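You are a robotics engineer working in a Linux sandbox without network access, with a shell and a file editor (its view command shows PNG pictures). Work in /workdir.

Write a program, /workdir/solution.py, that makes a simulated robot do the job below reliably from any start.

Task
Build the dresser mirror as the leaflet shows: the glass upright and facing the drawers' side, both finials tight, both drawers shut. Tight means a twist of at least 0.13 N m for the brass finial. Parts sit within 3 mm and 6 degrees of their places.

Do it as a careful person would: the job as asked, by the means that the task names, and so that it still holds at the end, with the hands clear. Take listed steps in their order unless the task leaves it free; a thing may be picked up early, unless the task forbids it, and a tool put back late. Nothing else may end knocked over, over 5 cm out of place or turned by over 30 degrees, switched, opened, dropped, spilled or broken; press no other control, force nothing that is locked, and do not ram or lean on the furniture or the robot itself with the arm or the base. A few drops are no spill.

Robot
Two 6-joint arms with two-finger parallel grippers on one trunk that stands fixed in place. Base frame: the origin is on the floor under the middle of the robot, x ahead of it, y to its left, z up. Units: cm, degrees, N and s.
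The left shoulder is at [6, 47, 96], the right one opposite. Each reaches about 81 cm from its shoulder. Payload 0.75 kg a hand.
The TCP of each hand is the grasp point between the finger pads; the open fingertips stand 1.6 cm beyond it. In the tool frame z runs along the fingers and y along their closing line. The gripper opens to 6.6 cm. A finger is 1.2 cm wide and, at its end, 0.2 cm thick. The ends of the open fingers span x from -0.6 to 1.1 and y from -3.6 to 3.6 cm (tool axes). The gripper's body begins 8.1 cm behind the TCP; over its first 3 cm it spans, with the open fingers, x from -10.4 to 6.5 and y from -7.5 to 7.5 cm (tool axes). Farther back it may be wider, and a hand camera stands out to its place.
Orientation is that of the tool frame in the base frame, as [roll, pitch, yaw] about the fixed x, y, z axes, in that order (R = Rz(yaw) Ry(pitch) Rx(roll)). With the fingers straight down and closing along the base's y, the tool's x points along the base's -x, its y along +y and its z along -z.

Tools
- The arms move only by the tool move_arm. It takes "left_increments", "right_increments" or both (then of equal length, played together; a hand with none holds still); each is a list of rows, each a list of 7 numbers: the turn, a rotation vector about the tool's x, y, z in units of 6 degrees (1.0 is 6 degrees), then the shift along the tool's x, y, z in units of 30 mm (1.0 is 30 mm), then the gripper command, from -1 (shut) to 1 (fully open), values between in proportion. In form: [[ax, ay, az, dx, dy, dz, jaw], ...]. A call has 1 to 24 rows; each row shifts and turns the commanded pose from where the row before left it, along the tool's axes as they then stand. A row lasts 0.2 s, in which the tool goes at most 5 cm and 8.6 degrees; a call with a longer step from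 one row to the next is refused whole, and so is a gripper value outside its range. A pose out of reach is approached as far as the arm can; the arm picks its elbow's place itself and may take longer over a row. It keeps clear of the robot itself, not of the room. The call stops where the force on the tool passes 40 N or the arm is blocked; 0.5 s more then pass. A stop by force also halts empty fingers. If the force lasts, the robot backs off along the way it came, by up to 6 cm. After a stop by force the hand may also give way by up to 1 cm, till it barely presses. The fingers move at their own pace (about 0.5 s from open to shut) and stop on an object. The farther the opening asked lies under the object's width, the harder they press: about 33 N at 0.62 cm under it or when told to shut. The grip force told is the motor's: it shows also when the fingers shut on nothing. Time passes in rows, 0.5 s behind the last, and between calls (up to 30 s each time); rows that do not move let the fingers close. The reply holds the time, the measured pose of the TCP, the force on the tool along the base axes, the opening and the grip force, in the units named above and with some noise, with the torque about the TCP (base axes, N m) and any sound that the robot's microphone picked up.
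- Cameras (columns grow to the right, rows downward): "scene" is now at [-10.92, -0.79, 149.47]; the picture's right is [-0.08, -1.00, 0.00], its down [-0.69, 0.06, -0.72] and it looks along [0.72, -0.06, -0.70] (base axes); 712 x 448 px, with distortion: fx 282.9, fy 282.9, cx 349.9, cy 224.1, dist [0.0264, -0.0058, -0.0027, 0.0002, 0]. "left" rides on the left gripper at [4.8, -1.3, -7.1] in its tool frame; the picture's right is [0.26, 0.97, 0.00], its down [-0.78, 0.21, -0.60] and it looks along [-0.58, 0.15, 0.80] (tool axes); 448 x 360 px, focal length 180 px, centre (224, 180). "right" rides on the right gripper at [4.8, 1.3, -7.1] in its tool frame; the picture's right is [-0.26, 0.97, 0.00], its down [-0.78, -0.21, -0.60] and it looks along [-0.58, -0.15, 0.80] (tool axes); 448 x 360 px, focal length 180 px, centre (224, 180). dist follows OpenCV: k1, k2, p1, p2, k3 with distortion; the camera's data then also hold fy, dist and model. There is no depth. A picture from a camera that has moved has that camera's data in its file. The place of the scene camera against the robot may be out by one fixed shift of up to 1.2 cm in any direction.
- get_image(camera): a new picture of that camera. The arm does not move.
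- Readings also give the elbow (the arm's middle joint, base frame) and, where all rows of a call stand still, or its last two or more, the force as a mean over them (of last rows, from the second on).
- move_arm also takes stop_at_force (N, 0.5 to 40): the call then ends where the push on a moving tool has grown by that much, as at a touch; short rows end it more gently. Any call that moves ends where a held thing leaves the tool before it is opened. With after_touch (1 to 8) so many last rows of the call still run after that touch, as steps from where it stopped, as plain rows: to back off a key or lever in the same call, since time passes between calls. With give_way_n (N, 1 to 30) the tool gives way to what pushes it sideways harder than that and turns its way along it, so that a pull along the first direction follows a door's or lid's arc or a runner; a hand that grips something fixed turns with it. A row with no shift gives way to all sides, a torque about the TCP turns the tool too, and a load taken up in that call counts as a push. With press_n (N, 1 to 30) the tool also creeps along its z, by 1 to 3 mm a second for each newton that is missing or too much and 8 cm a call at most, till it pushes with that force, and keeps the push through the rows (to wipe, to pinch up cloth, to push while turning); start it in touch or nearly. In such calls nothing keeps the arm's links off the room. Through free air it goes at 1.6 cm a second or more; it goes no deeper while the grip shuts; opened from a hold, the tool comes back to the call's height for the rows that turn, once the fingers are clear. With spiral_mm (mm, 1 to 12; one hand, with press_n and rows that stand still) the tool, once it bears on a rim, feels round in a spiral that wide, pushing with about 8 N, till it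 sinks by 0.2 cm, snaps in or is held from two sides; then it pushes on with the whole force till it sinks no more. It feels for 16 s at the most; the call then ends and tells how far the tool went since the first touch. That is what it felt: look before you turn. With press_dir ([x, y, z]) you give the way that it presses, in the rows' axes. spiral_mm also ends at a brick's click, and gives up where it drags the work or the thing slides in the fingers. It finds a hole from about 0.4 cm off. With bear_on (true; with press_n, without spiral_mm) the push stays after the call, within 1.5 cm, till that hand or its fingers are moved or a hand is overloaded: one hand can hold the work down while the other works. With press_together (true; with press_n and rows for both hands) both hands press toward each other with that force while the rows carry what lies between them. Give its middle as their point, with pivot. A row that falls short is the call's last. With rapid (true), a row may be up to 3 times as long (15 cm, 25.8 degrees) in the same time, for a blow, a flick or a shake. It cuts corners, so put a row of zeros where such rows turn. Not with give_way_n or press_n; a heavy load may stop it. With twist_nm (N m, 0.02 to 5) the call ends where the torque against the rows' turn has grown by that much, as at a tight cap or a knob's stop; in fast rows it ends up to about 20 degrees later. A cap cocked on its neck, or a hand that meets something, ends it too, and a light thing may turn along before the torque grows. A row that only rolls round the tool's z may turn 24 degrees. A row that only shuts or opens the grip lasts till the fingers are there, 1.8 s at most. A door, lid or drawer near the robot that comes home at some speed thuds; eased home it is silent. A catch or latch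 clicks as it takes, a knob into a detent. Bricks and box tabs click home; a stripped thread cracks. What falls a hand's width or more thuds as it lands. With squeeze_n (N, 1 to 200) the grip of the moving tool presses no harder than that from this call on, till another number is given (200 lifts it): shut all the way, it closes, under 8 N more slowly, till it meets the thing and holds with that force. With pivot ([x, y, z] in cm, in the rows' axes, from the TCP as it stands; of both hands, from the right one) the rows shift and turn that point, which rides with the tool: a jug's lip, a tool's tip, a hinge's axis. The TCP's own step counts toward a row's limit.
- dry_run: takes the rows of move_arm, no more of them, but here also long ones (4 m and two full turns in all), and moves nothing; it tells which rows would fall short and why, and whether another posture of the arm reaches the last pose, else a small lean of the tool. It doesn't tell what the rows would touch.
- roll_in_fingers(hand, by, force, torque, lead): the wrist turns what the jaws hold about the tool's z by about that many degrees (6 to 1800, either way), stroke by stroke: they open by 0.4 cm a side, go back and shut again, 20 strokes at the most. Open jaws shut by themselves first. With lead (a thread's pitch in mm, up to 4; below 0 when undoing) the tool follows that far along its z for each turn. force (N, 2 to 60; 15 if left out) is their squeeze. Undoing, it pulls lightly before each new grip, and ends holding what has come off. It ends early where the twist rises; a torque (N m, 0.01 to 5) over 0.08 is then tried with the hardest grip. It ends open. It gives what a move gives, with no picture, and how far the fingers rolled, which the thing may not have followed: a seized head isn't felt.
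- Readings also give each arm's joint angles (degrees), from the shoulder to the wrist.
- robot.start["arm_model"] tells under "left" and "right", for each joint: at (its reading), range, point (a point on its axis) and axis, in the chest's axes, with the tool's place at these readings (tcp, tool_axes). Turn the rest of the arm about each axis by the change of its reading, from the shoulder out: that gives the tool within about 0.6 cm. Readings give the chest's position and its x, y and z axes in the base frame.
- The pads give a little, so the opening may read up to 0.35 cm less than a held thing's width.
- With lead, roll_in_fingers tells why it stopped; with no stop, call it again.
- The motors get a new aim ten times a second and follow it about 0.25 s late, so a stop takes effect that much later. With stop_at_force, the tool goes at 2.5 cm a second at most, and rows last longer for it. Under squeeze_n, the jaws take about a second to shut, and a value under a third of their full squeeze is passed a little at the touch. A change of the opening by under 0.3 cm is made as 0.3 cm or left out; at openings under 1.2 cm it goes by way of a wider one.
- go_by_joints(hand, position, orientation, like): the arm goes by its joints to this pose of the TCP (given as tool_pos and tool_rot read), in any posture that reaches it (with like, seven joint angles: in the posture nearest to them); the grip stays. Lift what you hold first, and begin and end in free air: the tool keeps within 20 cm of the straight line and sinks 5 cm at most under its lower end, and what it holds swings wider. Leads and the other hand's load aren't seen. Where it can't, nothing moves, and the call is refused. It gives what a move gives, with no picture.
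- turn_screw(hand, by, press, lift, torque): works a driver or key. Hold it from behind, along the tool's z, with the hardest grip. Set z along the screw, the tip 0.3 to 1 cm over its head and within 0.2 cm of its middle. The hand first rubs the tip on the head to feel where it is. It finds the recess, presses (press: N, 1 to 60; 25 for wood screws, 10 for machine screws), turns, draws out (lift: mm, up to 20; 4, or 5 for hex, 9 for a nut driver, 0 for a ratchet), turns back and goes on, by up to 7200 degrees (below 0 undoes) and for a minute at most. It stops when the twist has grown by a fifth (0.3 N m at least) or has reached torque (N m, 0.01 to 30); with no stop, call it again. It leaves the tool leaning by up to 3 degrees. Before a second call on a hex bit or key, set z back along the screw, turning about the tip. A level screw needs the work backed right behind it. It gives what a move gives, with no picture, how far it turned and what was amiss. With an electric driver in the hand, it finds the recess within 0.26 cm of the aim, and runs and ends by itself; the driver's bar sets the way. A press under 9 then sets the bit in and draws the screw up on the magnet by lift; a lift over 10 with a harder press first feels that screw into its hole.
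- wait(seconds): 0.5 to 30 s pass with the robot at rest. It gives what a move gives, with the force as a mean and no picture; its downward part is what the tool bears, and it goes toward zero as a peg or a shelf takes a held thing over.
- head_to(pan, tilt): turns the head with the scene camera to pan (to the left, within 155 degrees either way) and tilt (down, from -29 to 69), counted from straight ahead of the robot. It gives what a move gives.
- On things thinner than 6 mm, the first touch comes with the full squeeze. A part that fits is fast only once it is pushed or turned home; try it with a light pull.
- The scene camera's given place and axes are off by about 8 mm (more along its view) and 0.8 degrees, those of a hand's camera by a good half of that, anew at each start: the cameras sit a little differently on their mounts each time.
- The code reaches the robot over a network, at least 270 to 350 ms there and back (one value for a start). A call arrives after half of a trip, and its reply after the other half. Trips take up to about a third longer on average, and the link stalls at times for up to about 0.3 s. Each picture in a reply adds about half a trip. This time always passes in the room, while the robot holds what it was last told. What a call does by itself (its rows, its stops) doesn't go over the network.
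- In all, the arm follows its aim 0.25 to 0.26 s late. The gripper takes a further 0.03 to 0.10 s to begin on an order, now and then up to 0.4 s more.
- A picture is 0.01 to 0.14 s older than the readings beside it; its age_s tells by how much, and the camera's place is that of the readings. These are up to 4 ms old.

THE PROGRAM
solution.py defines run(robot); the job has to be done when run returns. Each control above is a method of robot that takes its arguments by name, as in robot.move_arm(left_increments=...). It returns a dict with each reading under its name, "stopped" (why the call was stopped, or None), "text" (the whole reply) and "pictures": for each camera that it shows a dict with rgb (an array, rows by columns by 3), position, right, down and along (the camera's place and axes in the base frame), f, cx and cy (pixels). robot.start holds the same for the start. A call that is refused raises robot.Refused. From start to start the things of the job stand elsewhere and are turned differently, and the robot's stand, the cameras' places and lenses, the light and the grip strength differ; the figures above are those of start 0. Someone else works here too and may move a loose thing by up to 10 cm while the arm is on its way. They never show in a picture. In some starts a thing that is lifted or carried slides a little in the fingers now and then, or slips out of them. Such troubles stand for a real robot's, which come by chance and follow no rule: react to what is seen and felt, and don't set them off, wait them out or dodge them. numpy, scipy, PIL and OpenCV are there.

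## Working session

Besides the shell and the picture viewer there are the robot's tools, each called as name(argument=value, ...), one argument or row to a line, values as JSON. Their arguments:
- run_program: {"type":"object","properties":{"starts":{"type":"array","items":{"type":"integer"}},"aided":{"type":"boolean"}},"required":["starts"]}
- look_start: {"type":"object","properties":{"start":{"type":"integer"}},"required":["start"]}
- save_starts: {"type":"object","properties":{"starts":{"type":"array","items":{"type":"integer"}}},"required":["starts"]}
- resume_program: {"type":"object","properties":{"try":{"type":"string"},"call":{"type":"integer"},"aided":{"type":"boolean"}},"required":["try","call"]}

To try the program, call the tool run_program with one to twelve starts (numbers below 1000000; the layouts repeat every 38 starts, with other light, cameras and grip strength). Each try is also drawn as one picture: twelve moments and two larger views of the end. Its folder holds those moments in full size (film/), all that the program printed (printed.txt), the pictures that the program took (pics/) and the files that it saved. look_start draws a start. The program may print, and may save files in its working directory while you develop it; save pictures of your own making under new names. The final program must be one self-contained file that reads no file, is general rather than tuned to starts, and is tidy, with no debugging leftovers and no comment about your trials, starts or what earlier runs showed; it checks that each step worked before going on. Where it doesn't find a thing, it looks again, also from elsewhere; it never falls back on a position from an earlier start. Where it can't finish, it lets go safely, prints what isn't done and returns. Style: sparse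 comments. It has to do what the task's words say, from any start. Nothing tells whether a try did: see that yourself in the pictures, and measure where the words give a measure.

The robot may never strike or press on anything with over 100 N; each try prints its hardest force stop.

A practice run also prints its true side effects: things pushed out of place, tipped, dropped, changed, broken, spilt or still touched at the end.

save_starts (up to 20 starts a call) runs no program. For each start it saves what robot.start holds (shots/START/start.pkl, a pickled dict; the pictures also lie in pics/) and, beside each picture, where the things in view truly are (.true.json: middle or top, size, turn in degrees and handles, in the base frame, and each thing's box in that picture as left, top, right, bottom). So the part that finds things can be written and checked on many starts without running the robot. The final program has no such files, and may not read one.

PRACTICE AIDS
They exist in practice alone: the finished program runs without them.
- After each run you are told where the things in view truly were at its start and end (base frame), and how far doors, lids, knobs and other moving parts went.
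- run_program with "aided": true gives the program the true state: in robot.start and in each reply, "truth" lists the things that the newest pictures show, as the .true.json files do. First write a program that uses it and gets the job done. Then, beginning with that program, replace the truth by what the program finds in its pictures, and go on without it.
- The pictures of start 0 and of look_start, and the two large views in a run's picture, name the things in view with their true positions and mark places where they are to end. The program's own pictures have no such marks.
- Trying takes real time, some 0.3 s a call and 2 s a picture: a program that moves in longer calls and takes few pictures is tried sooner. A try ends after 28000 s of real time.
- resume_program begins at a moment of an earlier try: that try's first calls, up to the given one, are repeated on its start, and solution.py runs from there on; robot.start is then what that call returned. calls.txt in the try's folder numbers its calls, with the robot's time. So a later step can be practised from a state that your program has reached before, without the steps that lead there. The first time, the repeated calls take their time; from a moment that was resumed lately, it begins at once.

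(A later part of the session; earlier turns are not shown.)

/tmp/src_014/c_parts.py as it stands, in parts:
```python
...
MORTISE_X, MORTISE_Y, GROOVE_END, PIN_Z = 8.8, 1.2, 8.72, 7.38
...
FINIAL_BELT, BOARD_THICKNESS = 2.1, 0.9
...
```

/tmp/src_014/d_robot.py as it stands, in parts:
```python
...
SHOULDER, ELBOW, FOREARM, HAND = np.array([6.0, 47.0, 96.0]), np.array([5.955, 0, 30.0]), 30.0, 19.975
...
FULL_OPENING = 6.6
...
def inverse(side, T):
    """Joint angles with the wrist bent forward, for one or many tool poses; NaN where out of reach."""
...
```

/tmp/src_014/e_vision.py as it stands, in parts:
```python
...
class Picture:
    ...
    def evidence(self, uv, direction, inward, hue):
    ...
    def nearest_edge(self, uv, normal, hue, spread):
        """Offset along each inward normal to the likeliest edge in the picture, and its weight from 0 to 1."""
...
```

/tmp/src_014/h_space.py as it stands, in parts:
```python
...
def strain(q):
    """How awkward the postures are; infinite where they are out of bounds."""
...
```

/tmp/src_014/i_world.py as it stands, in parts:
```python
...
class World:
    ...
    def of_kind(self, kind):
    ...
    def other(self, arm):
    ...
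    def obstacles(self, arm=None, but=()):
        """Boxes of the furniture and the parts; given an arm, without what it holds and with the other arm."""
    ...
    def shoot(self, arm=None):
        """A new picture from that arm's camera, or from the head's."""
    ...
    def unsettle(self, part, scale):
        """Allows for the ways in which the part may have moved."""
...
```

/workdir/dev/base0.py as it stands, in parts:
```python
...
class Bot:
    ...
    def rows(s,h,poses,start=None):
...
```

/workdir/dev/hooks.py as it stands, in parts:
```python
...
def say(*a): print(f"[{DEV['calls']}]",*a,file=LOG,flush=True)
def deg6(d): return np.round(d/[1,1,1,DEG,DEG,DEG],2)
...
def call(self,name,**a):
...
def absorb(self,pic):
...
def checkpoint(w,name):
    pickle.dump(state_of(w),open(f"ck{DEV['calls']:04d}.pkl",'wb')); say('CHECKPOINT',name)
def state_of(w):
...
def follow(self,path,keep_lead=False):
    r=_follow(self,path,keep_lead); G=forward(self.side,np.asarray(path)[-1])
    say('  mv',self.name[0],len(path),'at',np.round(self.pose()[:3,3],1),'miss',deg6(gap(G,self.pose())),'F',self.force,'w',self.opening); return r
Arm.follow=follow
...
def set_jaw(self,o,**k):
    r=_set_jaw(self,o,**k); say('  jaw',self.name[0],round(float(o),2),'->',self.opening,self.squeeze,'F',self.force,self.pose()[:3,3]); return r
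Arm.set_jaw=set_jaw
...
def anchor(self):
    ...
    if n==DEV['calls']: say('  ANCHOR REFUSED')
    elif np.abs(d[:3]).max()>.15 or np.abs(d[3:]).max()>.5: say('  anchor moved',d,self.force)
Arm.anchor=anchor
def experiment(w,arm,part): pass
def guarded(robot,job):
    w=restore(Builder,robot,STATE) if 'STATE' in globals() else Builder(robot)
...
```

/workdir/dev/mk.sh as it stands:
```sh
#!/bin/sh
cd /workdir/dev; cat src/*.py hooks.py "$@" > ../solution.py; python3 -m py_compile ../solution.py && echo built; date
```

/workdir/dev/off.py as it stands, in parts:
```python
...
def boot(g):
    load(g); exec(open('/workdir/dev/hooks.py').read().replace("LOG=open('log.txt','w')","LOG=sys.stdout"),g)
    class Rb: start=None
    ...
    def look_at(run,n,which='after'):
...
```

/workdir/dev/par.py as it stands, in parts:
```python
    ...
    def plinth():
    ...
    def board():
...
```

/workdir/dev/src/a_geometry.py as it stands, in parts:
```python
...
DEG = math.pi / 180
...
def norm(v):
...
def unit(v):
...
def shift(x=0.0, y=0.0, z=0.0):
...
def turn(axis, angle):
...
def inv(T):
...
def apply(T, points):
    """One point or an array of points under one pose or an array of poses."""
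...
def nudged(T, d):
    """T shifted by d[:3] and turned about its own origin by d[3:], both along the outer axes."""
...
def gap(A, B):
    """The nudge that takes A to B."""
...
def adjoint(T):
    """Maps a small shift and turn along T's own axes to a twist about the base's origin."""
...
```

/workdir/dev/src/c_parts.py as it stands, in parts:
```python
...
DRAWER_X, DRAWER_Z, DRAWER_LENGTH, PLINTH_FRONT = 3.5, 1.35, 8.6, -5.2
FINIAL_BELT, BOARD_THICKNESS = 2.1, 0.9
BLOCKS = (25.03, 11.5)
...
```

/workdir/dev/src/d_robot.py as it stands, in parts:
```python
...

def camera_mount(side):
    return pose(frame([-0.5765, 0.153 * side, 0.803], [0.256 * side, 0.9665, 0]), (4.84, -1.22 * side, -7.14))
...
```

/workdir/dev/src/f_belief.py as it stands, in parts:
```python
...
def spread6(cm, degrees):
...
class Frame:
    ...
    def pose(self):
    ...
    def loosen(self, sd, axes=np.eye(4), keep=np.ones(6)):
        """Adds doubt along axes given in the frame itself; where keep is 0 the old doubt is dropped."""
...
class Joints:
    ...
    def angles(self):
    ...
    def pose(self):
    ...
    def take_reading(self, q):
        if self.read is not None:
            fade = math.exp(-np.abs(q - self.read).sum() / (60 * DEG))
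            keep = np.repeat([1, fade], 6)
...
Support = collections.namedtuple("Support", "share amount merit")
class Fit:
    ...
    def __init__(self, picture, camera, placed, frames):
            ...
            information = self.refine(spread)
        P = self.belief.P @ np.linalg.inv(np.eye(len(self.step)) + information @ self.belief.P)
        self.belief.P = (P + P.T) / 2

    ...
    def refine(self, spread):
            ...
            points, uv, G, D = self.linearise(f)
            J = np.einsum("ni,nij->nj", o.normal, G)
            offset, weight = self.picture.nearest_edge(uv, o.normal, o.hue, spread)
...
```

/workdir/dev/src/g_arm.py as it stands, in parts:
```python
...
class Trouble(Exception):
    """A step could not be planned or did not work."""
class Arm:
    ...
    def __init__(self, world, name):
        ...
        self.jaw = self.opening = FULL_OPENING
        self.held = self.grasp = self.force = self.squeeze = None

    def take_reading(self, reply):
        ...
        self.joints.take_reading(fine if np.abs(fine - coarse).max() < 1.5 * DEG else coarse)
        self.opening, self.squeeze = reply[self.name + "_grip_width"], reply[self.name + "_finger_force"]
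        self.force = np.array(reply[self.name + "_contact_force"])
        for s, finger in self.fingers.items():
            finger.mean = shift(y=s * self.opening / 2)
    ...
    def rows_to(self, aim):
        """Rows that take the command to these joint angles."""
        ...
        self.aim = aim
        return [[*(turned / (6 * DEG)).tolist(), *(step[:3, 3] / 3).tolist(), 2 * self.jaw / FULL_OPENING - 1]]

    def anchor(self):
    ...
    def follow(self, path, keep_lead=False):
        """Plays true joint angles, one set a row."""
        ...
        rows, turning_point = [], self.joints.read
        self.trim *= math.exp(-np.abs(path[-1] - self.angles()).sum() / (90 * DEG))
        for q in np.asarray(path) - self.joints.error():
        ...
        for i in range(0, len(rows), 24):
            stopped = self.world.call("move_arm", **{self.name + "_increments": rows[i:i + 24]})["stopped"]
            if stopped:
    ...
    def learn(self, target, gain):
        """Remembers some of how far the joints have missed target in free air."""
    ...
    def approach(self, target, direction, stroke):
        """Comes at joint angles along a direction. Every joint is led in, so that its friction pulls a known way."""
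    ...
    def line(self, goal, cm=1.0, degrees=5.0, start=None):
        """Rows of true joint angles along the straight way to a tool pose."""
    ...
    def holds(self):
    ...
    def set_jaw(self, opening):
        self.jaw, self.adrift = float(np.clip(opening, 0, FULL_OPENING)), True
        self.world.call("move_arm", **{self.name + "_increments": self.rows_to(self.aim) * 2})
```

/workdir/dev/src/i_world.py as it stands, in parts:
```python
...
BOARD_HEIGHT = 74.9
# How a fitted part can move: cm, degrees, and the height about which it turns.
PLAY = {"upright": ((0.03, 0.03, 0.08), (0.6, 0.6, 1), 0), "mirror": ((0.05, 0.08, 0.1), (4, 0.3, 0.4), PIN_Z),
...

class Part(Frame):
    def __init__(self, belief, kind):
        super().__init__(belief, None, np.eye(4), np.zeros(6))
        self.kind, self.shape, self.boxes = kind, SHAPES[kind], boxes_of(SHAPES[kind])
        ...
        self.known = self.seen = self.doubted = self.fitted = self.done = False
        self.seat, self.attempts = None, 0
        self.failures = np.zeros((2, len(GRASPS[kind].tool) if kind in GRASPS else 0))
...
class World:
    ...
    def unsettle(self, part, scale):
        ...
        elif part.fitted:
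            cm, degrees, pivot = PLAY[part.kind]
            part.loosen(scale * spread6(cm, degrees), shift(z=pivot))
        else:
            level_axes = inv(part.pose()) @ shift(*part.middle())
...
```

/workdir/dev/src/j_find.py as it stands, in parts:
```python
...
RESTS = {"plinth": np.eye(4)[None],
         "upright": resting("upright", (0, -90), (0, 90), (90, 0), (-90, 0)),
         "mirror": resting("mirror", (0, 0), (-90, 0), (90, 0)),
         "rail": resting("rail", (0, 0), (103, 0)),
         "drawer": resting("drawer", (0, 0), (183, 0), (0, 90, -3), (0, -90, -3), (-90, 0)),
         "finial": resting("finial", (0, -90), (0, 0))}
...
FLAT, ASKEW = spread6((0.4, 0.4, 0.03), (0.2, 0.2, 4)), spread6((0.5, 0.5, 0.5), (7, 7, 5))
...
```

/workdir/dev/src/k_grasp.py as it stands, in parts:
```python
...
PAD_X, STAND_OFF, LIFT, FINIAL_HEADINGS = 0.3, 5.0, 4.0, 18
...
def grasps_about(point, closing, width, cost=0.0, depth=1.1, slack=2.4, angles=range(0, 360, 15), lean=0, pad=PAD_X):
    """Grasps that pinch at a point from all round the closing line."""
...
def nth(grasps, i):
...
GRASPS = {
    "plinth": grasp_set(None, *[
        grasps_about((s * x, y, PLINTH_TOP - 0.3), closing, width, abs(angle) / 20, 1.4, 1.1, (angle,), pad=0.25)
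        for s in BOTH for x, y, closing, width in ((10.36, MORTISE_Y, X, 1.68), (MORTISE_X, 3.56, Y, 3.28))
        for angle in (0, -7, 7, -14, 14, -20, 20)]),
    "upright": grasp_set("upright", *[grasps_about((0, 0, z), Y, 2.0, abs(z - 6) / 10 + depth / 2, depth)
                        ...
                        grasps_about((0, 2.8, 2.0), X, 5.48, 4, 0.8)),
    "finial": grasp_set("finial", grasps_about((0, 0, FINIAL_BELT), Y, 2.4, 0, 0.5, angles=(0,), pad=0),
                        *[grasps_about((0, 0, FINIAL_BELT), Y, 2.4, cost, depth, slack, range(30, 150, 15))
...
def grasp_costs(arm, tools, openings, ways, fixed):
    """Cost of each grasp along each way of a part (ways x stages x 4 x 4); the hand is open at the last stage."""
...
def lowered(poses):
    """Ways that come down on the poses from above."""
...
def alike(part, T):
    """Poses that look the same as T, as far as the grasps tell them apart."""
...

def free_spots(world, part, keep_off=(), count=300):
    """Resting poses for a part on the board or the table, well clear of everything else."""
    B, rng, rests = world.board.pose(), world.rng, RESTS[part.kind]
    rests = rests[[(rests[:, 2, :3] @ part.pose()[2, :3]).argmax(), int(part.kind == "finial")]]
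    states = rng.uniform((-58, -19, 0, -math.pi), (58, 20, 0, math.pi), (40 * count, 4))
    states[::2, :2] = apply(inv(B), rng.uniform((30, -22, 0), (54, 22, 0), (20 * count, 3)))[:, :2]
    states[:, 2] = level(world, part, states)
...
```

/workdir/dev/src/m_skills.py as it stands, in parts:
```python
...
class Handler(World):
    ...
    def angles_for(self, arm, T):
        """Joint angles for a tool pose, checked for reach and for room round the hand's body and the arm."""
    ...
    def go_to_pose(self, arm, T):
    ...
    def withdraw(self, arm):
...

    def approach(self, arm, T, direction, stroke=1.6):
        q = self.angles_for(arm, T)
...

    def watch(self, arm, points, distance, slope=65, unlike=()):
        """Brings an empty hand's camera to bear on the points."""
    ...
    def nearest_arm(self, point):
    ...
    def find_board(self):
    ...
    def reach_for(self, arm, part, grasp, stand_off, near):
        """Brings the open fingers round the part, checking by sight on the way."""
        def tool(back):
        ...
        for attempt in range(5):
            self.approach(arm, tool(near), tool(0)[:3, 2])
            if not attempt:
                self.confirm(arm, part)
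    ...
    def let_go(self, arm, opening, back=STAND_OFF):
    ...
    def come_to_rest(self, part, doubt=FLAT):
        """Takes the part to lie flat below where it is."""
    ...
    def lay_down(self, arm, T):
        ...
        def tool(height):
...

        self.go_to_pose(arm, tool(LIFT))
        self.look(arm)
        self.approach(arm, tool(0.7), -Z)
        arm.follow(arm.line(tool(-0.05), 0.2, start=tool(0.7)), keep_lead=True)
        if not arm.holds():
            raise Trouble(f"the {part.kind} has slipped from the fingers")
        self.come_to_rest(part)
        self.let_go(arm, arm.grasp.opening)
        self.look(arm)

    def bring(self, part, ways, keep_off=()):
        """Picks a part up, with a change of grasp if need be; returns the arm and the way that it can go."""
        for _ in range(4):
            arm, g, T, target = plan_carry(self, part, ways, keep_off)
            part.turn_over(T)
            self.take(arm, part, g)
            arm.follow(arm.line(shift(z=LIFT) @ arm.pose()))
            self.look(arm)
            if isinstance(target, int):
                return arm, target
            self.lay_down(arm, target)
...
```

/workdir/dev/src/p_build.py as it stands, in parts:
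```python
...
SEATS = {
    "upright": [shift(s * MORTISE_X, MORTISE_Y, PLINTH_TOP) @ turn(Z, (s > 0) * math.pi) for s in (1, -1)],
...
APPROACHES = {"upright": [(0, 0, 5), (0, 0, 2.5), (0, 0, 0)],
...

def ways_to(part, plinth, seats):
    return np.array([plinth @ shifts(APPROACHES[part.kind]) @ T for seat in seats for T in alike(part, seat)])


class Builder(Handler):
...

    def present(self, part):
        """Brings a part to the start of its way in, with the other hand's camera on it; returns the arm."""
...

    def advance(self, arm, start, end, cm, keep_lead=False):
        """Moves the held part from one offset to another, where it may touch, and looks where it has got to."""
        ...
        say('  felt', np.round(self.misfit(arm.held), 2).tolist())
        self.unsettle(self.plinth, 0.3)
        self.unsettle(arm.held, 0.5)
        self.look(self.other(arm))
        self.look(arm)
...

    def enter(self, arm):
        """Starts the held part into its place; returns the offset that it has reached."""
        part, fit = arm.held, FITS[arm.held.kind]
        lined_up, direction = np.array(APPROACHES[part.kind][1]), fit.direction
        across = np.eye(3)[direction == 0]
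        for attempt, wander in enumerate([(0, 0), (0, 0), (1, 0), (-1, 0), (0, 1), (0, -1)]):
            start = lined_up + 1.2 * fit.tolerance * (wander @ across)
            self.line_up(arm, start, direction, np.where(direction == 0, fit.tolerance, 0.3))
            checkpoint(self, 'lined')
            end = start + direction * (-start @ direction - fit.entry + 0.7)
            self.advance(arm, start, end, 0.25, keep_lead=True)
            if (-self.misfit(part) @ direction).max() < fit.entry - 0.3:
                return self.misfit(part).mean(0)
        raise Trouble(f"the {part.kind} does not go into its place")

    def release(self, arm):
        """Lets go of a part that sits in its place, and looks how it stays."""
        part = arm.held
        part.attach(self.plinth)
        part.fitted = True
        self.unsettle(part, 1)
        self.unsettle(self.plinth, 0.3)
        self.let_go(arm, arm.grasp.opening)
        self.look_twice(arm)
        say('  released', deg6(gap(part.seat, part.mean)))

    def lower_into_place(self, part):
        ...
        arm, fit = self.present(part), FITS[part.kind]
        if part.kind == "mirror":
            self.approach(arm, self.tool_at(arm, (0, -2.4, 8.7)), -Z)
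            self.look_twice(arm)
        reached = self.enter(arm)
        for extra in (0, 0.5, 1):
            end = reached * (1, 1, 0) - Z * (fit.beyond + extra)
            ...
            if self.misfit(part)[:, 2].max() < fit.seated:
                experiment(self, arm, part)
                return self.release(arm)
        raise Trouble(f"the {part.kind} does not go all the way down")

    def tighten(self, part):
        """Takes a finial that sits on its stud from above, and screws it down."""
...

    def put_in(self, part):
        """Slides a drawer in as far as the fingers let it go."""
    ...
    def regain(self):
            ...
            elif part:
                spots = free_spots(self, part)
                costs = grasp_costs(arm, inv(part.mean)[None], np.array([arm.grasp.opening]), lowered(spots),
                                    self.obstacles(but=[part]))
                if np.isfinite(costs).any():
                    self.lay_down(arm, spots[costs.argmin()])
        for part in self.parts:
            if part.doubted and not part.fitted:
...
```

```bash
cd /workdir/dev; cp -r src /tmp/src_017; cat > /tmp/ed.py <<'E'
import re
def sub(f,a,b,n=1):
    p='/workdir/dev/src/'+f if not f.startswith('/') else f; s=open(p).read()
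    assert s.count(a)>=1,(f,a[:60]); assert n==0 or s.count(a)==n,(f,a[:60],s.count(a)); open(p,'w').write(s.replace(a,b))
def between(f,a,b,new):
    p='/workdir/dev/src/'+f; s=open(p).read(); i=s.index(a); j=s.index(b,i) if b else len(s); open(p,'w').write(s[:i]+new+s[j:])
E
cat > /tmp/e1.py <<'E'
import sys; sys.path.insert(0,'/tmp')
from ed import *
between('f_belief.py',"            J = np.einsum(\"ni,nij->nj\", o.normal, G)","        P = self.belief.P\n        self.step = P @",'''            J = np.column_stack([np.einsum("ni,nij->nj", o.normal, G), o.clearness == 1])
            offset, weight = self.picture.nearest_edge(uv, o.normal, o.hue, spread)
            self.support[f] = Support(np.average(weight > 0.1, weights=o.clearness), o.clearness.sum(),
                                      (self.picture.evidence(uv, o.direction, o.normal, o.hue) - 0.3).sum())
            JW = J.T * weight / (1 + (1.5 * offset / spread) ** 2) / spread ** 2
            # The edges of one part share their errors, in pose and in thickness, so many points add little.
            middle = points.mean(0)
            pixel = norm(middle - C[:3, 3]) / self.picture.f
            shared, D = 0.3 * np.eye(7), np.vstack([D, np.zeros(n)])
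            shared[:6, :6] = adjoint(pose(C[:3, :3], middle)) * spread6(pixel * np.array([0.2, 0.2, 0.7]), 0.15)
            damping = np.linalg.inv(np.eye(7) + JW @ J @ shared @ shared.T)
            information += D.T @ damping @ JW @ J @ D
            pull += D.T @ damping @ JW @ (offset + J @ D @ self.step)
''')
sub('f_belief.py',"fade = math.exp(-np.abs(q - self.read).sum() / (60 * DEG))","fade = math.exp(-posture_change(q, self.read) / (60 * DEG))")
sub('d_robot.py',"def camera_mount(side):",'''def posture_change(a, b):
    return np.abs(a - b) @ (1, 1, 1, 1, 1, 0.05)


def camera_mount(side):''')
sub('g_arm.py',"math.exp(-np.abs(path[-1] - self.angles()).sum() / (90 * DEG))","math.exp(-posture_change(path[-1], self.angles()) / (90 * DEG))")
sub('g_arm.py',"self.held = self.grasp = self.force = self.squeeze = None","self.held = self.grasp = self.twist = None")
sub('g_arm.py','''        self.opening, self.squeeze = reply[self.name + "_grip_width"], reply[self.name + "_finger_force"]
        self.force = np.array(reply[self.name + "_contact_force"])
''','''        self.opening, self.twist = reply[self.name + "_grip_width"], -np.dot(reply[self.name + "_moment"], R[:, 2])
''')
sub('g_arm.py','''        return [[*(turned / (6 * DEG)).tolist(), *(step[:3, 3] / 3).tolist(), 2 * self.jaw / FULL_OPENING - 1]]
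''','''        return [self.row(turned, step[:3, 3])]

    def row(self, turned=np.zeros(3), shifted=np.zeros(3)):
        return [*(turned / (6 * DEG)).tolist(), *(shifted / 3).tolist(), 2 * self.jaw / FULL_OPENING - 1]

    def play(self, rows, **options):
        """Returns why the rows were stopped, if they were."""
        return self.world.call("move_arm", **{self.name + "_increments": rows}, **options)["stopped"]
''')
sub('g_arm.py','''stopped = self.world.call("move_arm", **{self.name + "_increments": rows[i:i + 24]})["stopped"]''','stopped = self.play(rows[i:i + 24])')
sub('g_arm.py','''        self.world.call("move_arm", **{self.name + "_increments": self.rows_to(self.aim) * 2})
''','''        self.play([self.row()] * 2)

    def screw(self, angle, axis, step, torque):
        """Grips and rolls about an axis along the fingers, until the twist has grown by torque."""
        count, before = math.ceil(abs(angle) / step), self.angles()[5]
        self.jaw, self.adrift = 0.0, True
        stopped = self.play([self.row()] + [self.row(Z * angle / count)] * count, pivot=list(axis), twist_nm=torque)
        return (before - self.angles()[5]) * self.side, stopped

    def wind_back(self, angle, opening):
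        """Opens, draws the fingers clear and rolls the empty hand."""
        count = math.ceil(abs(angle) / (23 * DEG) + 0.01)
        self.jaw, self.adrift = opening, True
        self.play([self.row()] * 2 + [self.row(shifted=-0.9 * Z)] * 2 + [self.row(Z * angle / count)] * count)
''')
between('i_world.py',"# How a fitted part can move","\n\nclass Part",'''# How a fitted part can move: its play, the height about which it turns, and the way in which it is free.
PLAY = {"upright": (spread6((0.04, 0.04, 0.04), (0.12, 0.12, 1.2)), 0, []),
        "mirror": (spread6((0.15, 0.08, 0.06), (3, 0.2, 0.4)), PIN_Z, [3]),
        "rail": (spread6((0.09, 0.09, 0.05), (0.5, 0.2, 0.4)), 0, []),
        "finial": (spread6((0.08, 0.08, 0.15), 0.7), 0, [2]),
        "drawer": (spread6((0.1, 0.4, 0.06), (1, 0.5, 1)), 0, [1])}
''')
sub('i_world.py','''            cm, degrees, pivot = PLAY[part.kind]
            part.loosen(scale * spread6(cm, degrees), shift(z=pivot))
''','''            play, pivot, free = PLAY[part.kind]
            axes, keep = shift(z=pivot), np.isin(range(6), free)
            offset = gap(np.eye(4), inv(part.seat @ axes) @ part.mean @ axes) * keep
            part.mean = part.seat @ axes @ nudged(np.eye(4), offset) @ inv(axes)
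            part.loosen(play * np.where(keep, scale, max(scale, 1)), axes, keep)
''')
# free spots: any rest may be asked for
sub('k_grasp.py','''def free_spots(world, part, keep_off=(), count=300):
    """Resting poses for a part on the board or the table, well clear of everything else."""
    B, rng, rests = world.board.pose(), world.rng, RESTS[part.kind]
    rests = rests[[(rests[:, 2, :3] @ part.pose()[2, :3]).argmax(), int(part.kind == "finial")]]
''','''def free_spots(world, part, keep_off=(), count=300):
    """Resting poses for a part on the board or the table, well clear of everything else."""
    B, rng, rests = world.board.pose(), world.rng, RESTS[part.kind]
    usual = {"upright": [0, 1], "finial": [0, 1]}.get(part.kind, [0])
    rests = rests[usual + [(rests[:, 2, :3] @ part.pose()[2, :3]).argmax()] * (part.kind != "mirror")]
''')
between('m_skills.py',"    def approach(self, arm, T, direction, stroke=1.6):","    def watch(",'''    def approach(self, arm, T, direction, stroke=1.6, gain=0.8):
        q = self.angles_for(arm, T)
        arm.approach(q, direction, stroke)
        arm.learn(q, gain)

    def look(self, arm=None):
        """Takes a picture in and marks the parts that it does not bear out."""
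        for hand in self.arms:
            if hand.held and not hand.holds():
                raise Trouble(f"the {hand.held.kind} has slipped from the fingers")
            if hand.held:
                self.unsettle(hand.held, 0.1)
        picture = self.shoot(arm)
        picture.support = self.absorb(picture)
        for part, support in picture.support.items():
            if support.amount > 25 and not 0.45 < support.share < 0.65:
                part.doubted = support.share < 0.5
        return picture

    def sits_well(self, arm):
        """Looks whether the held part lies between the pads about as planned."""
        part, grasp = arm.held, arm.grasp
        support = self.look(arm).support[part]
        off = apply(part.mean @ grasp.tool, grasp.pinch) - grasp.pinch
        say('  sits', np.round(off, 2), support)
        return support.share > 0.55 and (part.kind != "finial" or norm(off) < 0.7)

''')
sub('m_skills.py','''            self.approach(arm, tool(near), tool(0)[:3, 2])
''','''            self.approach(arm, tool(near), tool(0)[:3, 2], gain=2 / (attempt + 2.3))
''')
sub('m_skills.py','''        self.go_to_pose(arm, tool(LIFT))
        self.look(arm)
        self.approach(arm, tool(0.7), -Z)
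        arm.follow(arm.line(tool(-0.05), 0.2, start=tool(0.7)), keep_lead=True)
        if not arm.holds():
            raise Trouble(f"the {part.kind} has slipped from the fingers")
        self.come_to_rest(part)
        self.let_go(arm, arm.grasp.opening)
        self.look(arm)
''','''        self.go_to_pose(arm, tool(LIFT))
        self.look(arm)
        self.approach(arm, tool(0.7), -Z)
        arm.follow(arm.line(tool(-0.05), 0.2, start=tool(0.7)), keep_lead=True)
        if not arm.holds():
            raise Trouble(f"the {part.kind} has slipped from the fingers")
        self.come_to_rest(part)
        self.let_go(arm, arm.grasp.opening)
        self.look(arm)

    def put_away(self, arm):
        """Lays the held part down at the nearest spot that suits the grasp."""
        part, opening = arm.held, np.array([arm.grasp.opening])
        for count in (300, 1500):
            spots = free_spots(self, part, count=count)
            costs = grasp_costs(arm, inv(part.mean)[None], opening, lowered(spots), self.obstacles(but=[part]))[:, 0]
            if np.isfinite(costs).any():
                return self.lay_down(arm, spots[(costs + np.linalg.norm(spots[:, :3, 3] - part.middle(), axis=1) / 25).argmin()])
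        raise Trouble(f"there is no room to lay the {part.kind} down")
''')
sub('m_skills.py','''            arm.follow(arm.line(shift(z=LIFT) @ arm.pose()))
            self.look(arm)
''','''            picked = arm.pose()
            arm.follow(arm.line(shift(z=LIFT) @ picked))
            if not self.sits_well(arm):
                arm.follow(arm.line(shift(z=0.2) @ picked, 0.6))
                self.come_to_rest(part, ASKEW)
                part.doubted = True
                part.failures[self.arms.index(arm), g] += 1
                self.let_go(arm, arm.grasp.opening)
                raise Trouble(f"the {part.kind} sits badly in the fingers")
''')
sub('k_grasp.py','grasps_about((0, 0, FINIAL_BELT), Y, 2.4, 0, 0.5, angles=(0,), pad=0)','grasps_about((0, 0, FINIAL_BELT), Y, 2.4, 0, 0.5, angles=(0,))')
between('p_build.py',"    def present(self, part):","    def advance(",'''    def watch_joint(self, arm, gazes):
        """Brings the other hand's camera to bear on the held part's mating points, from a new direction."""
        part, helper = arm.held, self.other(arm)
        lined_up = shift(*self.plinth.pose()[:3, :3] @ APPROACHES[part.kind][1]) @ self.seat_of(part)
        points = apply(lined_up, MATING[part.kind])
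        own = unit(points.mean(0) - arm.camera.pose()[:3, 3])
        self.watch(helper, [*points, *(points - Z)], *VIEWS[part.kind], [own] + gazes[-2:])
        gazes.append(unit(points.mean(0) - helper.camera.pose()[:3, 3]))
        self.look(helper)

    def present(self, part):
        """Brings a part to the start of its way in; returns the arm."""
        taken = [p.seat[0, 3] for p in self.of_kind(part.kind) if p.fitted and p is not part]
        seats = [T for T in SEATS[part.kind] if all(abs(T[0, 3] - x) > 1 for x in taken)]
        if part.kind == "upright" and part.attempts < 3:
            seats = seats[-1:]
        arm, k = self.bring(part, ways_to(part, self.plinth.pose(), seats))
        part.seat = [T for seat in seats for T in alike(part, seat)][k]
        self.go_to_pose(arm, self.tool_at(arm, APPROACHES[part.kind][0]))
        if not self.sits_well(arm):
            raise Trouble(f"the {part.kind} has shifted in the fingers")
        return arm

    def line_up(self, arm, offset, direction, tolerance):
        """Brings the held part to an offset from its seat, until both cameras agree that it is there."""
        part = arm.held
        for attempt in range(7):
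            self.approach(arm, self.tool_at(arm, offset), self.plinth.pose()[:3, :3] @ direction, gain=2 / (attempt + 2.5))
            if not attempt:
                self.look_twice(arm)
            say('  lined', np.round(self.misfit(part) - offset, 2).tolist())
            if np.linalg.norm((self.misfit(part) - offset) / tolerance, axis=1).max() < 0.8 + 0.1 * attempt:
                return

''')
sub('p_build.py','''        self.unsettle(self.plinth, 0.3)
        self.unsettle(arm.held, 0.5)
''','''        self.unsettle(self.plinth, 0.2)
        self.unsettle(arm.held, 0.5)
''')
between('p_build.py',"    def enter(self, arm):","    def release(",'''    def enter(self, arm):
        """Starts the held part into its place; returns the offset that it has reached."""
        part, fit, gazes = arm.held, FITS[arm.held.kind], []
        lined_up, direction = np.array(APPROACHES[part.kind][1]), fit.direction
        across = np.eye(3)[direction == 0]
        for attempt, wander in enumerate([(0, 0), (0, 0), (0, 0), (0, 1), (0, -1), (1, 0), (-1, 0)]):
            start = lined_up + 1.2 * fit.tolerance * (wander @ across)
            if attempt:
                arm.follow(arm.line(self.tool_at(arm, start - direction)))
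            for fitted in self.parts:
                if fitted.fitted:
                    self.unsettle(fitted, 0.3)
            if attempt < 3 or attempt == 5:
                self.watch_joint(arm, gazes)
            if part.kind == "mirror" and not attempt:
                self.approach(arm, self.tool_at(arm, (0, -2.4, 8.7)), -Z)
                self.look_twice(arm)
            self.line_up(arm, start, direction, np.where(direction == 0, fit.tolerance, 0.3))
            checkpoint(self, 'lined')
            end = start + direction * (-start @ direction - fit.entry + 0.7)
            self.advance(arm, start, end, 0.25, keep_lead=True)
            if (-self.misfit(part) @ direction).max() < fit.entry - 0.3:
                return self.misfit(part).mean(0)
        raise Trouble(f"the {part.kind} does not go into its place")

''')
sub('p_build.py','''        part.fitted = True
        self.unsettle(part, 1)
        self.unsettle(self.plinth, 0.3)
        self.let_go(arm, arm.grasp.opening)
        self.look_twice(arm)
''','''        part.fitted = True
        self.jostled()
        self.let_go(arm, arm.grasp.opening)
        self.look_twice(arm)
''')
sub('p_build.py','''    def release(self, arm):''','''    def jostled(self):
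        """Allows for a touch of the plinth and of what is fitted to it."""
        self.unsettle(self.plinth, 0.3)
        for part in self.parts:
            if part.fitted:
                self.unsettle(part, 1)

    def release(self, arm):''')
sub('p_build.py','''        if part.kind == "mirror":
            self.approach(arm, self.tool_at(arm, (0, -2.4, 8.7)), -Z)
            self.look_twice(arm)
        reached = self.enter(arm)
        for extra''','''        reached = self.enter(arm)
        for extra''')
sub('p_build.py',"                experiment(self, arm, part)\n","")
sub('p_build.py','''

def ways_to(''','''# Distance and slope from which the other hand watches.
VIEWS = {"upright": (15, 30), "mirror": (19, 35), "rail": (19, 30), "finial": (13, 15), "drawer": (15, 45)}
STROKE, TIGHT = 320 * DEG, 0.17


def ways_to(''')
between('p_build.py',"    def tighten(self, part):","    def put_in(",'''    def wound_up(self, arm, part):
        """The grasp on a finial from above, with the wrist rolled back for a full stroke."""
        grasp, foot = nth(GRASPS["finial"], 0), pose(None, part.pose()[:3, 3])
        toward = unit(np.cross(Z, SHOULDER * (1, arm.side, 1) - foot[:3, 3]))
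        leaning = np.array([foot @ turn(toward, lean * DEG) for lean in range(8)])
        q = inverse(arm.side, shift(z=2.2) @ leaning @ grasp.pick)
        k = (strain(q * (1, 1, 1, 1, 1, 0)) + 0.4 * np.arange(8)).argmin()
        if np.isnan(q[k]).any():
            raise Trouble("the finial is out of reach from above")
        return grasp._replace(pick=inv(part.pose()) @ leaning[k] @ turn(Z, STROKE / 2 - arm.side * q[k, 5]) @ grasp.pick)

    def tighten(self, part):
        """Screws a finial down, stroke by stroke, until it sits on the rail and twice withstands the twist."""
        arm, firm = self.nearest_arm(part.middle()), 0
        self.reach_for(arm, part, self.wound_up(arm, part), STAND_OFF, 2.2)
        for _ in range(14):
            grasp = self.wound_up(arm, part)
            angle, step, torque = (45 * DEG, 4 * DEG, TIGHT + 0.05) if firm else (STROKE, 15 * DEG, TIGHT)
            rolled, stopped = arm.screw(angle, (PAD_X, 0, 0), step, torque)
            gripped = abs(arm.opening - grasp.width) < 0.3
            say('  screw %.0f' % (rolled / DEG), stopped, 'twist %.2f' % arm.twist, arm.opening, arm.pose()[:3, 3])
            firm = firm + 1 if gripped and (stopped and "twist" in stopped or arm.twist > TIGHT) else 0
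            arm.wind_back(-rolled, grasp.opening)
            part.turns += gripped * rolled / (2 * math.pi)
            part.mean = part.mean @ shift(z=-gripped * PITCH * rolled / (2 * math.pi))
            self.jostled()
            self.look(arm)
            say('  finial', np.round(self.misfit(part), 2), part.turns)
            if firm >= 2 and (self.misfit(part)[0, 2] < 0.3 or part.turns > 5):
                return self.let_go(arm, grasp.opening, 3.0)
            if firm >= 3 or part.doubted:
                break
            for attempt in range(3):
                goal = part.pose() @ self.wound_up(arm, part).pick
                self.approach(arm, goal, -Z, gain=0.6)
                if norm(gap(arm.pose(), goal)[:3] / (0.2, 0.2, 0.3)) < 1:
                    break
        self.let_go(arm, grasp.opening, 3.0)
        raise Trouble("the finial does not screw down")

''')
sub('c_parts.py',"FINIAL_BELT, BOARD_THICKNESS = 2.1, 0.9","FINIAL_BELT, PITCH, BOARD_THICKNESS = 2.1, 0.1, 0.9")
sub('i_world.py',"self.seat, self.attempts = None, 0","self.seat, self.attempts, self.turns = None, 0, 0")
sub('p_build.py','''                spots = free_spots(self, part)
                costs = grasp_costs(arm, inv(part.mean)[None], np.array([arm.grasp.opening]), lowered(spots),
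                                    self.obstacles(but=[part]))
                if np.isfinite(costs).any():
                    self.lay_down(arm, spots[costs.argmin()])
''','''                self.put_away(arm)
''')
H='/workdir/dev/hooks.py'
sub(H,"'F',self.force,'w',self.opening","'F',DEV['reply'][self.name+'_contact_force'],'w',self.opening")
sub(H,"self.opening,self.squeeze,'F',self.force,self.pose()[:3,3]","self.opening,DEV['reply'][self.name+'_finger_force'],self.pose()[:3,3]")
sub(H,"say('  anchor moved',d,self.force)","say('  anchor moved',d)")
sub(H,"def experiment(w,arm,part): pass\n","")
sub(H,"say('CHECKPOINT',name)","say('CHECKPOINT',name,DEV.get('reply',{}).get('clock'))")
E
python3 /tmp/e1.py; cat > ex10.py <<'E'
def job(w):
    if not w.board.known: w.find_board()
    troubles=0
    while troubles<6:
        try:
            w.regain(); checkpoint(w,'step')
            if not w.step(): break
        except Trouble as e:
            troubles+=1; say('TROUBLE',e); print(DEV['calls'],str(e)[:70])
    for a in w.arms: w.withdraw(a)
    w.look()
def run(robot): guarded(robot,job)
E
./res.sh 016_start1 271 ex10.py; grep -n "force\|squeeze" src/*.py
```

```text
built
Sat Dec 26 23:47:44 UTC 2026
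```

```bash
cd /workdir/dev; cat > /tmp/t22.py <<'E'
import sys; sys.path.insert(0,'/workdir/dev')
from off import *
boot(globals())
w=world_at('016_start1',311); part=[p for p in w.of_kind('finial') if p.fitted][0]
for arm,y in zip(w.arms,(17.6,0)):
    m=part.mean; part.mean=shift(-y)@m
    g=w.wound_up(arm,part); T=part.pose()@g.pick; print(arm.name,np.degrees(inverse(arm.side,T)),T[:3,3],T[:3,2], np.degrees(inverse(arm.side,T@turn(Z,STROKE))))
    part.mean=m
print(deg6(gap(part.seat,part.mean))); w.jostled(); print([deg6(gap(p.seat,p.mean)) for p in w.parts if p.fitted])
w,p=look_at('016_start26',360,'before'); print({k.kind:v for k,v in w.absorb(p).items()})
w=world_at('016_start26',302); print(len(free_spots(w,w.rail)))
E
OMP_NUM_THREADS=1 python3 /tmp/t22.py && ./mk.sh ex10.py
```

```text
left [ 48.6   33.7   48.9    0.    97.4  160.14] [ 39.96   8.48 101.54] [-0.  0. -1.] [  48.6    33.7    48.9     0.     97.4  -159.86]
right [  48.38   30.21   54.84    0.     94.96 -159.63] [ 39.3   -9.53 101.55] [-0.  0. -1.] [ 48.38  30.21  54.84   0.    94.96 160.37]
[-0.07  0.12  0.68 -0.14 -0.19 -0.35]
[array([ 0.  , -0.13,  0.  , -1.03,  0.  ,  0.  ]), array([0., 0., 0., 0., 0., 0.]), array([0., 0., 0., 0., 0., 0.]), array([0., 0., 0., 0., 0., 0.]), array([0.  , 0.  , 0.68, 0.  , 0.  , 0.  ])]
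{'board': Support(share=np.float64(0.9627791563275434), amount=np.float64(161.2), merit=np.float32(92.88893)), 'plinth': Support(share=np.float64(1.0), amount=np.float64(78.0), merit=np.float32(43.232838)), 'rail': Support(share=np.float64(0.9693877551020409), amount=np.float64(137.2), merit=np.float32(92.439514)), 'drawer': Support(share=1, amount=0, merit=0), 'mirror': Support(share=1, amount=0, merit=0), 'upright': Support(share=1, amount=0, merit=0), 'finial': Support(share=1, amount=0, merit=0)}
300
built
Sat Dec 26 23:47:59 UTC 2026
```

run_program(
  starts=[2,7,13,20,26,31],
  aided=true,
)

```text
start 2: the program ran to its end; ended at 671 s after 271 calls; force stops 0; side effects: none; picture: runs/018_start2/film.png
truly, at the start (base frame, cm): mirror plinth middle [52.0, 5.0, 77.8], turned -90.0 degrees; mirror upright middle [36.5, 29.4, 76.8], turned -57.0 degrees; trinket drawer middle [58.9, 27.2, 76.7], turned -121.0 degrees; mirror upright middle [42.5, 29.4, 76.8], turned -57.0 degrees; trinket drawer middle [34.3, -2.2, 76.7], turned 60.0 degrees; framed mirror middle [58.5, -20.0, 82.0], turned -90.0 degrees; crest rail middle [47.9, -18.6, 76.7], turned 89.0 degrees; brass finial middle [31.9, -18.8, 76.1], turned 33.0 degrees; brass finial middle [32.4, -13.3, 76.1], turned -37.0 degrees; mirror project board middle [47.0, 5.0, 75.2], turned -90.0 degrees
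truly, at the end (base frame, cm): mirror plinth middle [38.8, 0.9, 77.8], turned -88.0 degrees; mirror upright middle [39.7, 9.7, 89.1], turned -90.0 degrees; trinket drawer middle [58.9, 27.2, 76.7], turned -121.0 degrees; mirror upright middle [47.2, 19.9, 76.0], turned -86.0 degrees; trinket drawer middle [39.0, 58.1, 75.8], turned -131.0 degrees; framed mirror middle [58.5, -20.0, 82.0], turned -90.0 degrees; crest rail middle [47.2, -51.2, 75.8], turned 106.0 degrees; brass finial middle [32.1, -19.0, 76.1], turned -39.0 degrees; brass finial middle [52.6, -26.3, 76.7], turned -105.0 degrees
236 the upright does not go into its place
268 the left arm has no room
268 the left arm has no room
268 the left arm has no room
268 the left arm has no room
268 the left arm has no room

start 7: the program ran to its end; ended at 710 s after 307 calls; force stops 0; side effects: none; picture: runs/018_start7/film.png
truly, at the start (base frame, cm): mirror plinth middle [50.3, 12.8, 77.8], turned -157.0 degrees; mirror upright middle [36.5, 39.4, 76.8], turned -70.0 degrees; trinket drawer middle [60.2, 34.3, 76.7], turned 152.0 degrees; mirror upright middle [42.5, 39.4, 76.8], turned -70.0 degrees; trinket drawer middle [37.8, -3.5, 76.7], turned -90.0 degrees; framed mirror middle [58.5, -10.0, 82.0], turned -90.0 degrees; crest rail middle [47.9, -18.8, 76.7], turned 104.0 degrees; brass finial middle [31.5, -9.9, 76.1], turned -53.0 degrees; brass finial middle [32.6, 2.8, 76.1], turned 62.0 degrees; mirror project board middle [47.0, 15.0, 75.2], turned -90.0 degrees
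truly, at the end (base frame, cm): mirror plinth middle [38.5, 1.2, 77.8], turned -89.0 degrees; mirror upright middle [39.5, 10.1, 89.2], turned -89.0 degrees; trinket drawer middle [60.2, 34.3, 76.7], turned 152.0 degrees; mirror upright middle [39.9, -7.6, 89.1], turned 89.0 degrees; trinket drawer middle [35.1, -38.5, 75.8], turned -130.0 degrees; framed mirror middle [39.8, 1.3, 89.4], turned -89.0 degrees; crest rail middle [39.8, 1.2, 99.0], turned 91.0 degrees; brass finial middle [39.9, -7.6, 100.8], turned -55.0 degrees; brass finial middle [50.3, -19.5, 76.7], turned -112.0 degrees; mirror project board middle [47.0, 15.0, 75.2], turned -90.0 degrees
lled / (2 * math.pi))
                                    ^^^^^^^^
TypeError: The numpy boolean negative, the `-` operator, is not supported, use the `~` operator or the logical_not function instead.

start 13: the program ran to its end; ended at 664 s after 295 calls; force stops 0; side effects: none; picture: runs/018_start13/film.png
truly, at the start (base frame, cm): mirror plinth middle [57.0, -5.0, 77.8], turned -90.0 degrees; mirror upright middle [41.5, 19.5, 76.8], turned -55.0 degrees; trinket drawer middle [63.7, 21.6, 76.7], turned 117.0 degrees; mirror upright middle [47.5, 19.5, 76.8], turned -55.0 degrees; trinket drawer middle [41.2, -20.6, 76.7], turned -108.0 degrees; framed mirror middle [63.5, -30.0, 82.0], turned -90.0 degrees; crest rail middle [54.5, -30.0, 76.7], turned -90.0 degrees; brass finial middle [40.4, -33.5, 76.1], turned -106.0 degrees; brass finial middle [36.9, -38.5, 76.1], turned -147.0 degrees; mirror project board middle [52.0, -5.0, 75.2], turned -90.0 degrees
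truly, at the end (base frame, cm): mirror plinth middle [40.9, -3.9, 77.8], turned -91.0 degrees; mirror upright middle [42.4, 4.9, 89.2], turned -92.0 degrees; trinket drawer middle [63.7, 21.6, 76.7], turned 117.0 degrees; mirror upright middle [41.9, -12.7, 89.1], turned 87.0 degrees; trinket drawer middle [49.3, -59.2, 75.8], turned 45.0 degrees; framed mirror middle [42.2, -3.9, 89.5], turned -91.0 degrees; crest rail middle [42.1, -3.9, 99.0], turned -91.0 degrees; brass finial middle [40.6, -33.6, 76.1], turned -31.0 degrees; brass finial middle [41.9, -12.8, 100.8], turned -38.0 degrees; mirror project board middle [52.0, -5.0, 75.2], turned -90.0 degrees
112 the left arm was stopped in row 5 (left hand): the held thing left the
185 the mirror does not go all the way down
lled / (2 * math.pi))
                                    ^^^^^^^^
TypeError: The numpy boolean negative, the `-` operator, is not supported, use the `~` operator or the logical_not function instead.

start 20: the program ran to its end; ended at 502 s after 226 calls; force stops 4, the hardest at 40 N; side effects: mr glass is still touched; picture: runs/018_start20/film.png
truly, at the start (base frame, cm): mirror plinth middle [56.5, 16.5, 77.8], turned -88.0 degrees; mirror upright middle [40.2, 40.4, 76.8], turned -52.0 degrees; trinket drawer middle [63.5, 38.2, 76.7], turned 161.0 degrees; mirror upright middle [46.2, 40.6, 76.8], turned -52.0 degrees; trinket drawer middle [38.0, 14.8, 76.7], turned 168.0 degrees; framed mirror middle [63.8, -8.3, 82.0], turned -88.0 degrees; crest rail middle [54.8, -8.6, 76.7], turned -88.0 degrees; brass finial middle [41.2, -16.7, 76.1], turned -56.0 degrees; brass finial middle [38.4, -9.6, 76.1], turned -175.0 degrees; mirror project board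 middle [51.5, 16.3, 75.2], turned -88.0 degrees
truly, at the end (base frame, cm): mirror plinth middle [40.6, 2.1, 77.8], turned -88.0 degrees; mirror upright middle [41.5, 10.9, 89.1], turned -89.0 degrees; trinket drawer middle [63.5, 38.2, 76.7], turned 161.0 degrees; mirror upright middle [42.2, -6.7, 89.1], turned 94.0 degrees; trinket drawer middle [41.3, 61.8, 75.8], turned -92.0 degrees; framed mirror middle [28.1, -49.2, 102.3], turned -5.0 degrees; crest rail middle [54.8, -8.6, 76.7], turned -88.0 degrees; brass finial middle [41.4, -16.7, 76.1], turned 15.0 degrees; brass finial middle [54.4, -30.3, 75.2], turned -9.0 degrees
60 the fingers missed the plinth
70 the fingers missed the plinth
216 the right arm was stopped in row 4 (right hand): the force on the tool
218 the right arm was stopped in row 4 (right hand): the force on the tool
220 the right arm was stopped in row 4 (right hand): the force on the tool
222 the right arm was stopped in row 7 (right hand): the force on the tool

start 26: the program ran to its end; ended at 778 s after 330 calls; force stops 0; side effects: none; picture: runs/018_start26/film.png
truly, at the start (base frame, cm): mirror plinth middle [56.5, 14.8, 77.8], turned 88.0 degrees; mirror upright middle [42.0, 31.5, 76.8], turned -53.0 degrees; trinket drawer middle [63.9, 30.9, 76.7], turned -90.0 degrees; mirror upright middle [48.0, 31.4, 76.8], turned -53.0 degrees; trinket drawer middle [39.6, -13.7, 76.7], turned 87.0 degrees; framed mirror middle [63.6, -18.1, 82.0], turned -90.0 degrees; crest rail middle [54.6, -18.1, 76.7], turned -90.0 degrees; brass finial middle [43.1, -4.6, 76.1], turned -128.0 degrees; brass finial middle [36.7, -2.4, 76.1], turned -59.0 degrees; mirror project board middle [52.3, 6.9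, 75.2], turned -90.0 degrees
truly, at the end (base frame, cm): mirror plinth middle [41.1, 0.5, 77.8], turned -90.0 degrees; mirror upright middle [42.3, 9.3, 89.2], turned -91.0 degrees; trinket drawer middle [63.9, 30.9, 76.7], turned -90.0 degrees; mirror upright middle [42.2, -8.4, 89.1], turned 88.0 degrees; trinket drawer middle [49.3, -40.2, 75.8], turned -120.0 degrees; framed mirror middle [42.3, 0.6, 89.5], turned -90.0 degrees; crest rail middle [42.3, 0.5, 99.0], turned -90.0 degrees; brass finial middle [42.2, -8.4, 100.8], turned -37.0 degrees; brass finial middle [53.0, 56.1, 75.2], turned 37.0 degrees; mirror project board middle [52.3, 6.9, 75.2], turned -90.0 degrees
33 the finial is not where it was
45 the fingers missed the finial
57 the fingers missed the finial
67 the fingers missed the finial
70 the finial is not where it was
lled / (2 * math.pi))
                                    ^^^^^^^^
TypeError: The numpy boolean negative, the `-` operator, is not supported, use the `~` operator or the logical_not function instead.

start 31: the program ran to its end; ended at 971 s after 381 calls; force stops 0; side effects: none; picture: runs/018_start31/film.png
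truly, at the start (base frame, cm): mirror plinth middle [50.2, 22.0, 77.8], turned -92.0 degrees; mirror upright middle [36.0, 40.2, 76.8], turned -46.0 degrees; trinket drawer middle [66.3, 15.9, 76.3], turned 129.0 degrees; mirror upright middle [42.0, 40.0, 76.8], turned -46.0 degrees; trinket drawer middle [36.4, 4.1, 76.7], turned 90.0 degrees; framed mirror middle [56.5, -9.8, 82.0], turned -92.0 degrees; crest rail middle [39.8, -4.8, 76.7], turned 8.0 degrees; brass finial middle [33.9, -16.6, 76.1], turned 113.0 degrees; brass finial middle [51.0, 0.8, 76.1], turned 3.0 degrees; mirror project board middle [45.8, 15.5, 75.2], turned -92.0 degrees
truly, at the end (base frame, cm): mirror plinth middle [39.2, 1.9, 77.8], turned -90.0 degrees; mirror upright middle [40.4, 10.7, 89.2], turned -90.0 degrees; trinket drawer middle [66.3, 15.9, 76.3], turned 129.0 degrees; mirror upright middle [40.4, -6.9, 89.1], turned 88.0 degrees; trinket drawer middle [34.7, 65.0, 75.8], turned 50.0 degrees; framed mirror middle [40.5, 2.0, 89.4], turned -90.0 degrees; crest rail middle [40.5, 1.9, 99.0], turned 90.0 degrees; brass finial middle [40.4, -6.9, 100.8], turned -38.0 degrees; brass finial middle [49.8, 63.3, 75.2], turned -170.0 degrees; mirror project board middle [45.8, 15.5, 75.2], turned -92.0 degrees
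lled / (2 * math.pi))
                                    ^^^^^^^^
TypeError: The numpy boolean negative, the `-` operator, is not supported, use the `~` operator or the logical_not function instead.
```

```bash
cd /workdir/dev; sed -i 's/shift(z=-gripped \* PITCH \* rolled \/ (2 \* math.pi))/shift(z=-PITCH * gripped * rolled \/ (2 * math.pi))/' src/p_build.py; grep -h "screw" ../runs/018_*/log.txt | cut -c1-150; for s in 2 7 13 20 26 31; do echo "== $s"; grep "plan \|  misfit\|TROUBLE\|released" ../runs/018_start$s/log.txt | python3 -c "
import sys,re
o=''
for l in sys.stdin:
    n=l.split(']')[0][1:]
    if 'plan' in l: t=l.split(); o+=f'\n{n} {t[2][:3]} {t[3][0]}{t[4]} c{t[6]} {t[9][0]}:'
    elif 'misfit' in l:
        m=eval(l.split('misfit')[1]); o+=' (%s)'%','.join('%.2f'%v for v in max(m,key=lambda r:r[2]))
    elif 'TROUBLE' in l: o+=' T'
print(o[1:])" | grep '(' ; done
```

```text
[294]   screw 320 None twist 0.01 2.27 [ 41.52 -13.02 101.8 ]
[328]   screw 319 None twist 0.01 2.27 [ 41.95  -8.84 101.72]
[380]   screw 319 None twist 0.08 2.25 [ 39.84  -7.05 101.46]
[306]   screw 319 None twist 0.03 2.26 [ 39.76  -7.44 101.68]
== 2
108 upr r92 c1.4 d: (-0.16,-0.03,1.36) (-0.19,-0.00,0.20)
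139 upr l140 c1.1 d: (0.18,0.09,1.94) (0.04,0.05,2.02) (0.19,0.04,1.88) (0.09,0.14,1.92) (0.15,-0.17,1.91) (0.08,0.07,1.98) (0.29,0.14,1.97) T
== 7
122 upr r92 c1.4 d: (0.06,-0.01,1.97) (-0.09,0.02,1.43) (-0.08,0.02,0.15)
163 upr l140 c1.1 d: (-0.05,-0.08,1.63) (0.03,-0.02,0.06)
193 mir r324 c0.6 d: (-0.02,-0.05,7.07) (-0.07,0.01,0.13)
224 rai r6 c0.0 d: (0.08,0.08,1.61) (-0.05,0.16,0.15)
257 fin r2 c0.0 d: (-0.45,0.09,1.38) (-0.00,0.02,0.73) (-0.08,0.09,0.74)
== 13
71 upr r92 c1.4 d: (-0.02,0.06,1.33) (-0.06,0.04,0.09)
118 upr l140 c2.3 d: (0.10,0.03,1.26) (0.37,0.08,0.17)
150 mir r169 c0.3 d: (-0.11,-0.01,7.38) (-0.31,0.01,0.43) (-0.46,0.30,0.60) (-1.99,0.64,1.23) T
193 mir r324 c0.7 d: (0.14,0.00,7.09) (0.00,0.09,0.24)
225 rai r4 c0.0 d: (-0.00,0.08,1.63) (0.05,-0.01,0.10)
255 fin r11 c0.6 d: (0.01,0.01,0.71) (0.02,0.01,0.72)
== 20
108 upr r92 c1.4 d: (0.11,-0.03,1.89) (-0.00,-0.01,1.28) (-0.03,0.02,0.09)
175 upr l140 c1.9 d: (-0.06,-0.00,1.59) (-0.04,-0.00,0.08)
== 26
151 upr r92 c1.4 d: (-0.03,0.01,1.48) (-0.03,0.01,0.08)
182 upr l140 c1.3 d: (-0.10,-0.06,1.49) (-0.06,-0.02,0.03)
217 mir r326 c0.8 d: (0.03,-0.02,7.14) (-0.11,0.08,0.25)
248 rai r6 c0.0 d: (-0.01,0.07,1.64) (0.07,0.07,0.18)
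278 fin r10 c0.6 d: (-0.17,-0.00,1.32) (0.00,-0.00,0.71) (-0.02,-0.03,0.72)
== 31
121 upr r92 c1.4 d: (-0.10,0.00,1.41) (-0.09,0.00,0.09)
174 upr l140 c1.1 d: (0.55,0.11,2.08) (0.08,0.04,1.35) (0.12,0.05,0.13)
238 mir r169 c0.0 d: (-0.02,-0.03,7.29) (-0.02,-0.01,0.11)
292 rai r6 c0.0 d: (-0.07,0.02,1.77) (-0.08,0.02,0.15)
342 fin r10 c0.6 d: (0.02,-0.02,0.71) (-0.00,-0.03,0.70)
```

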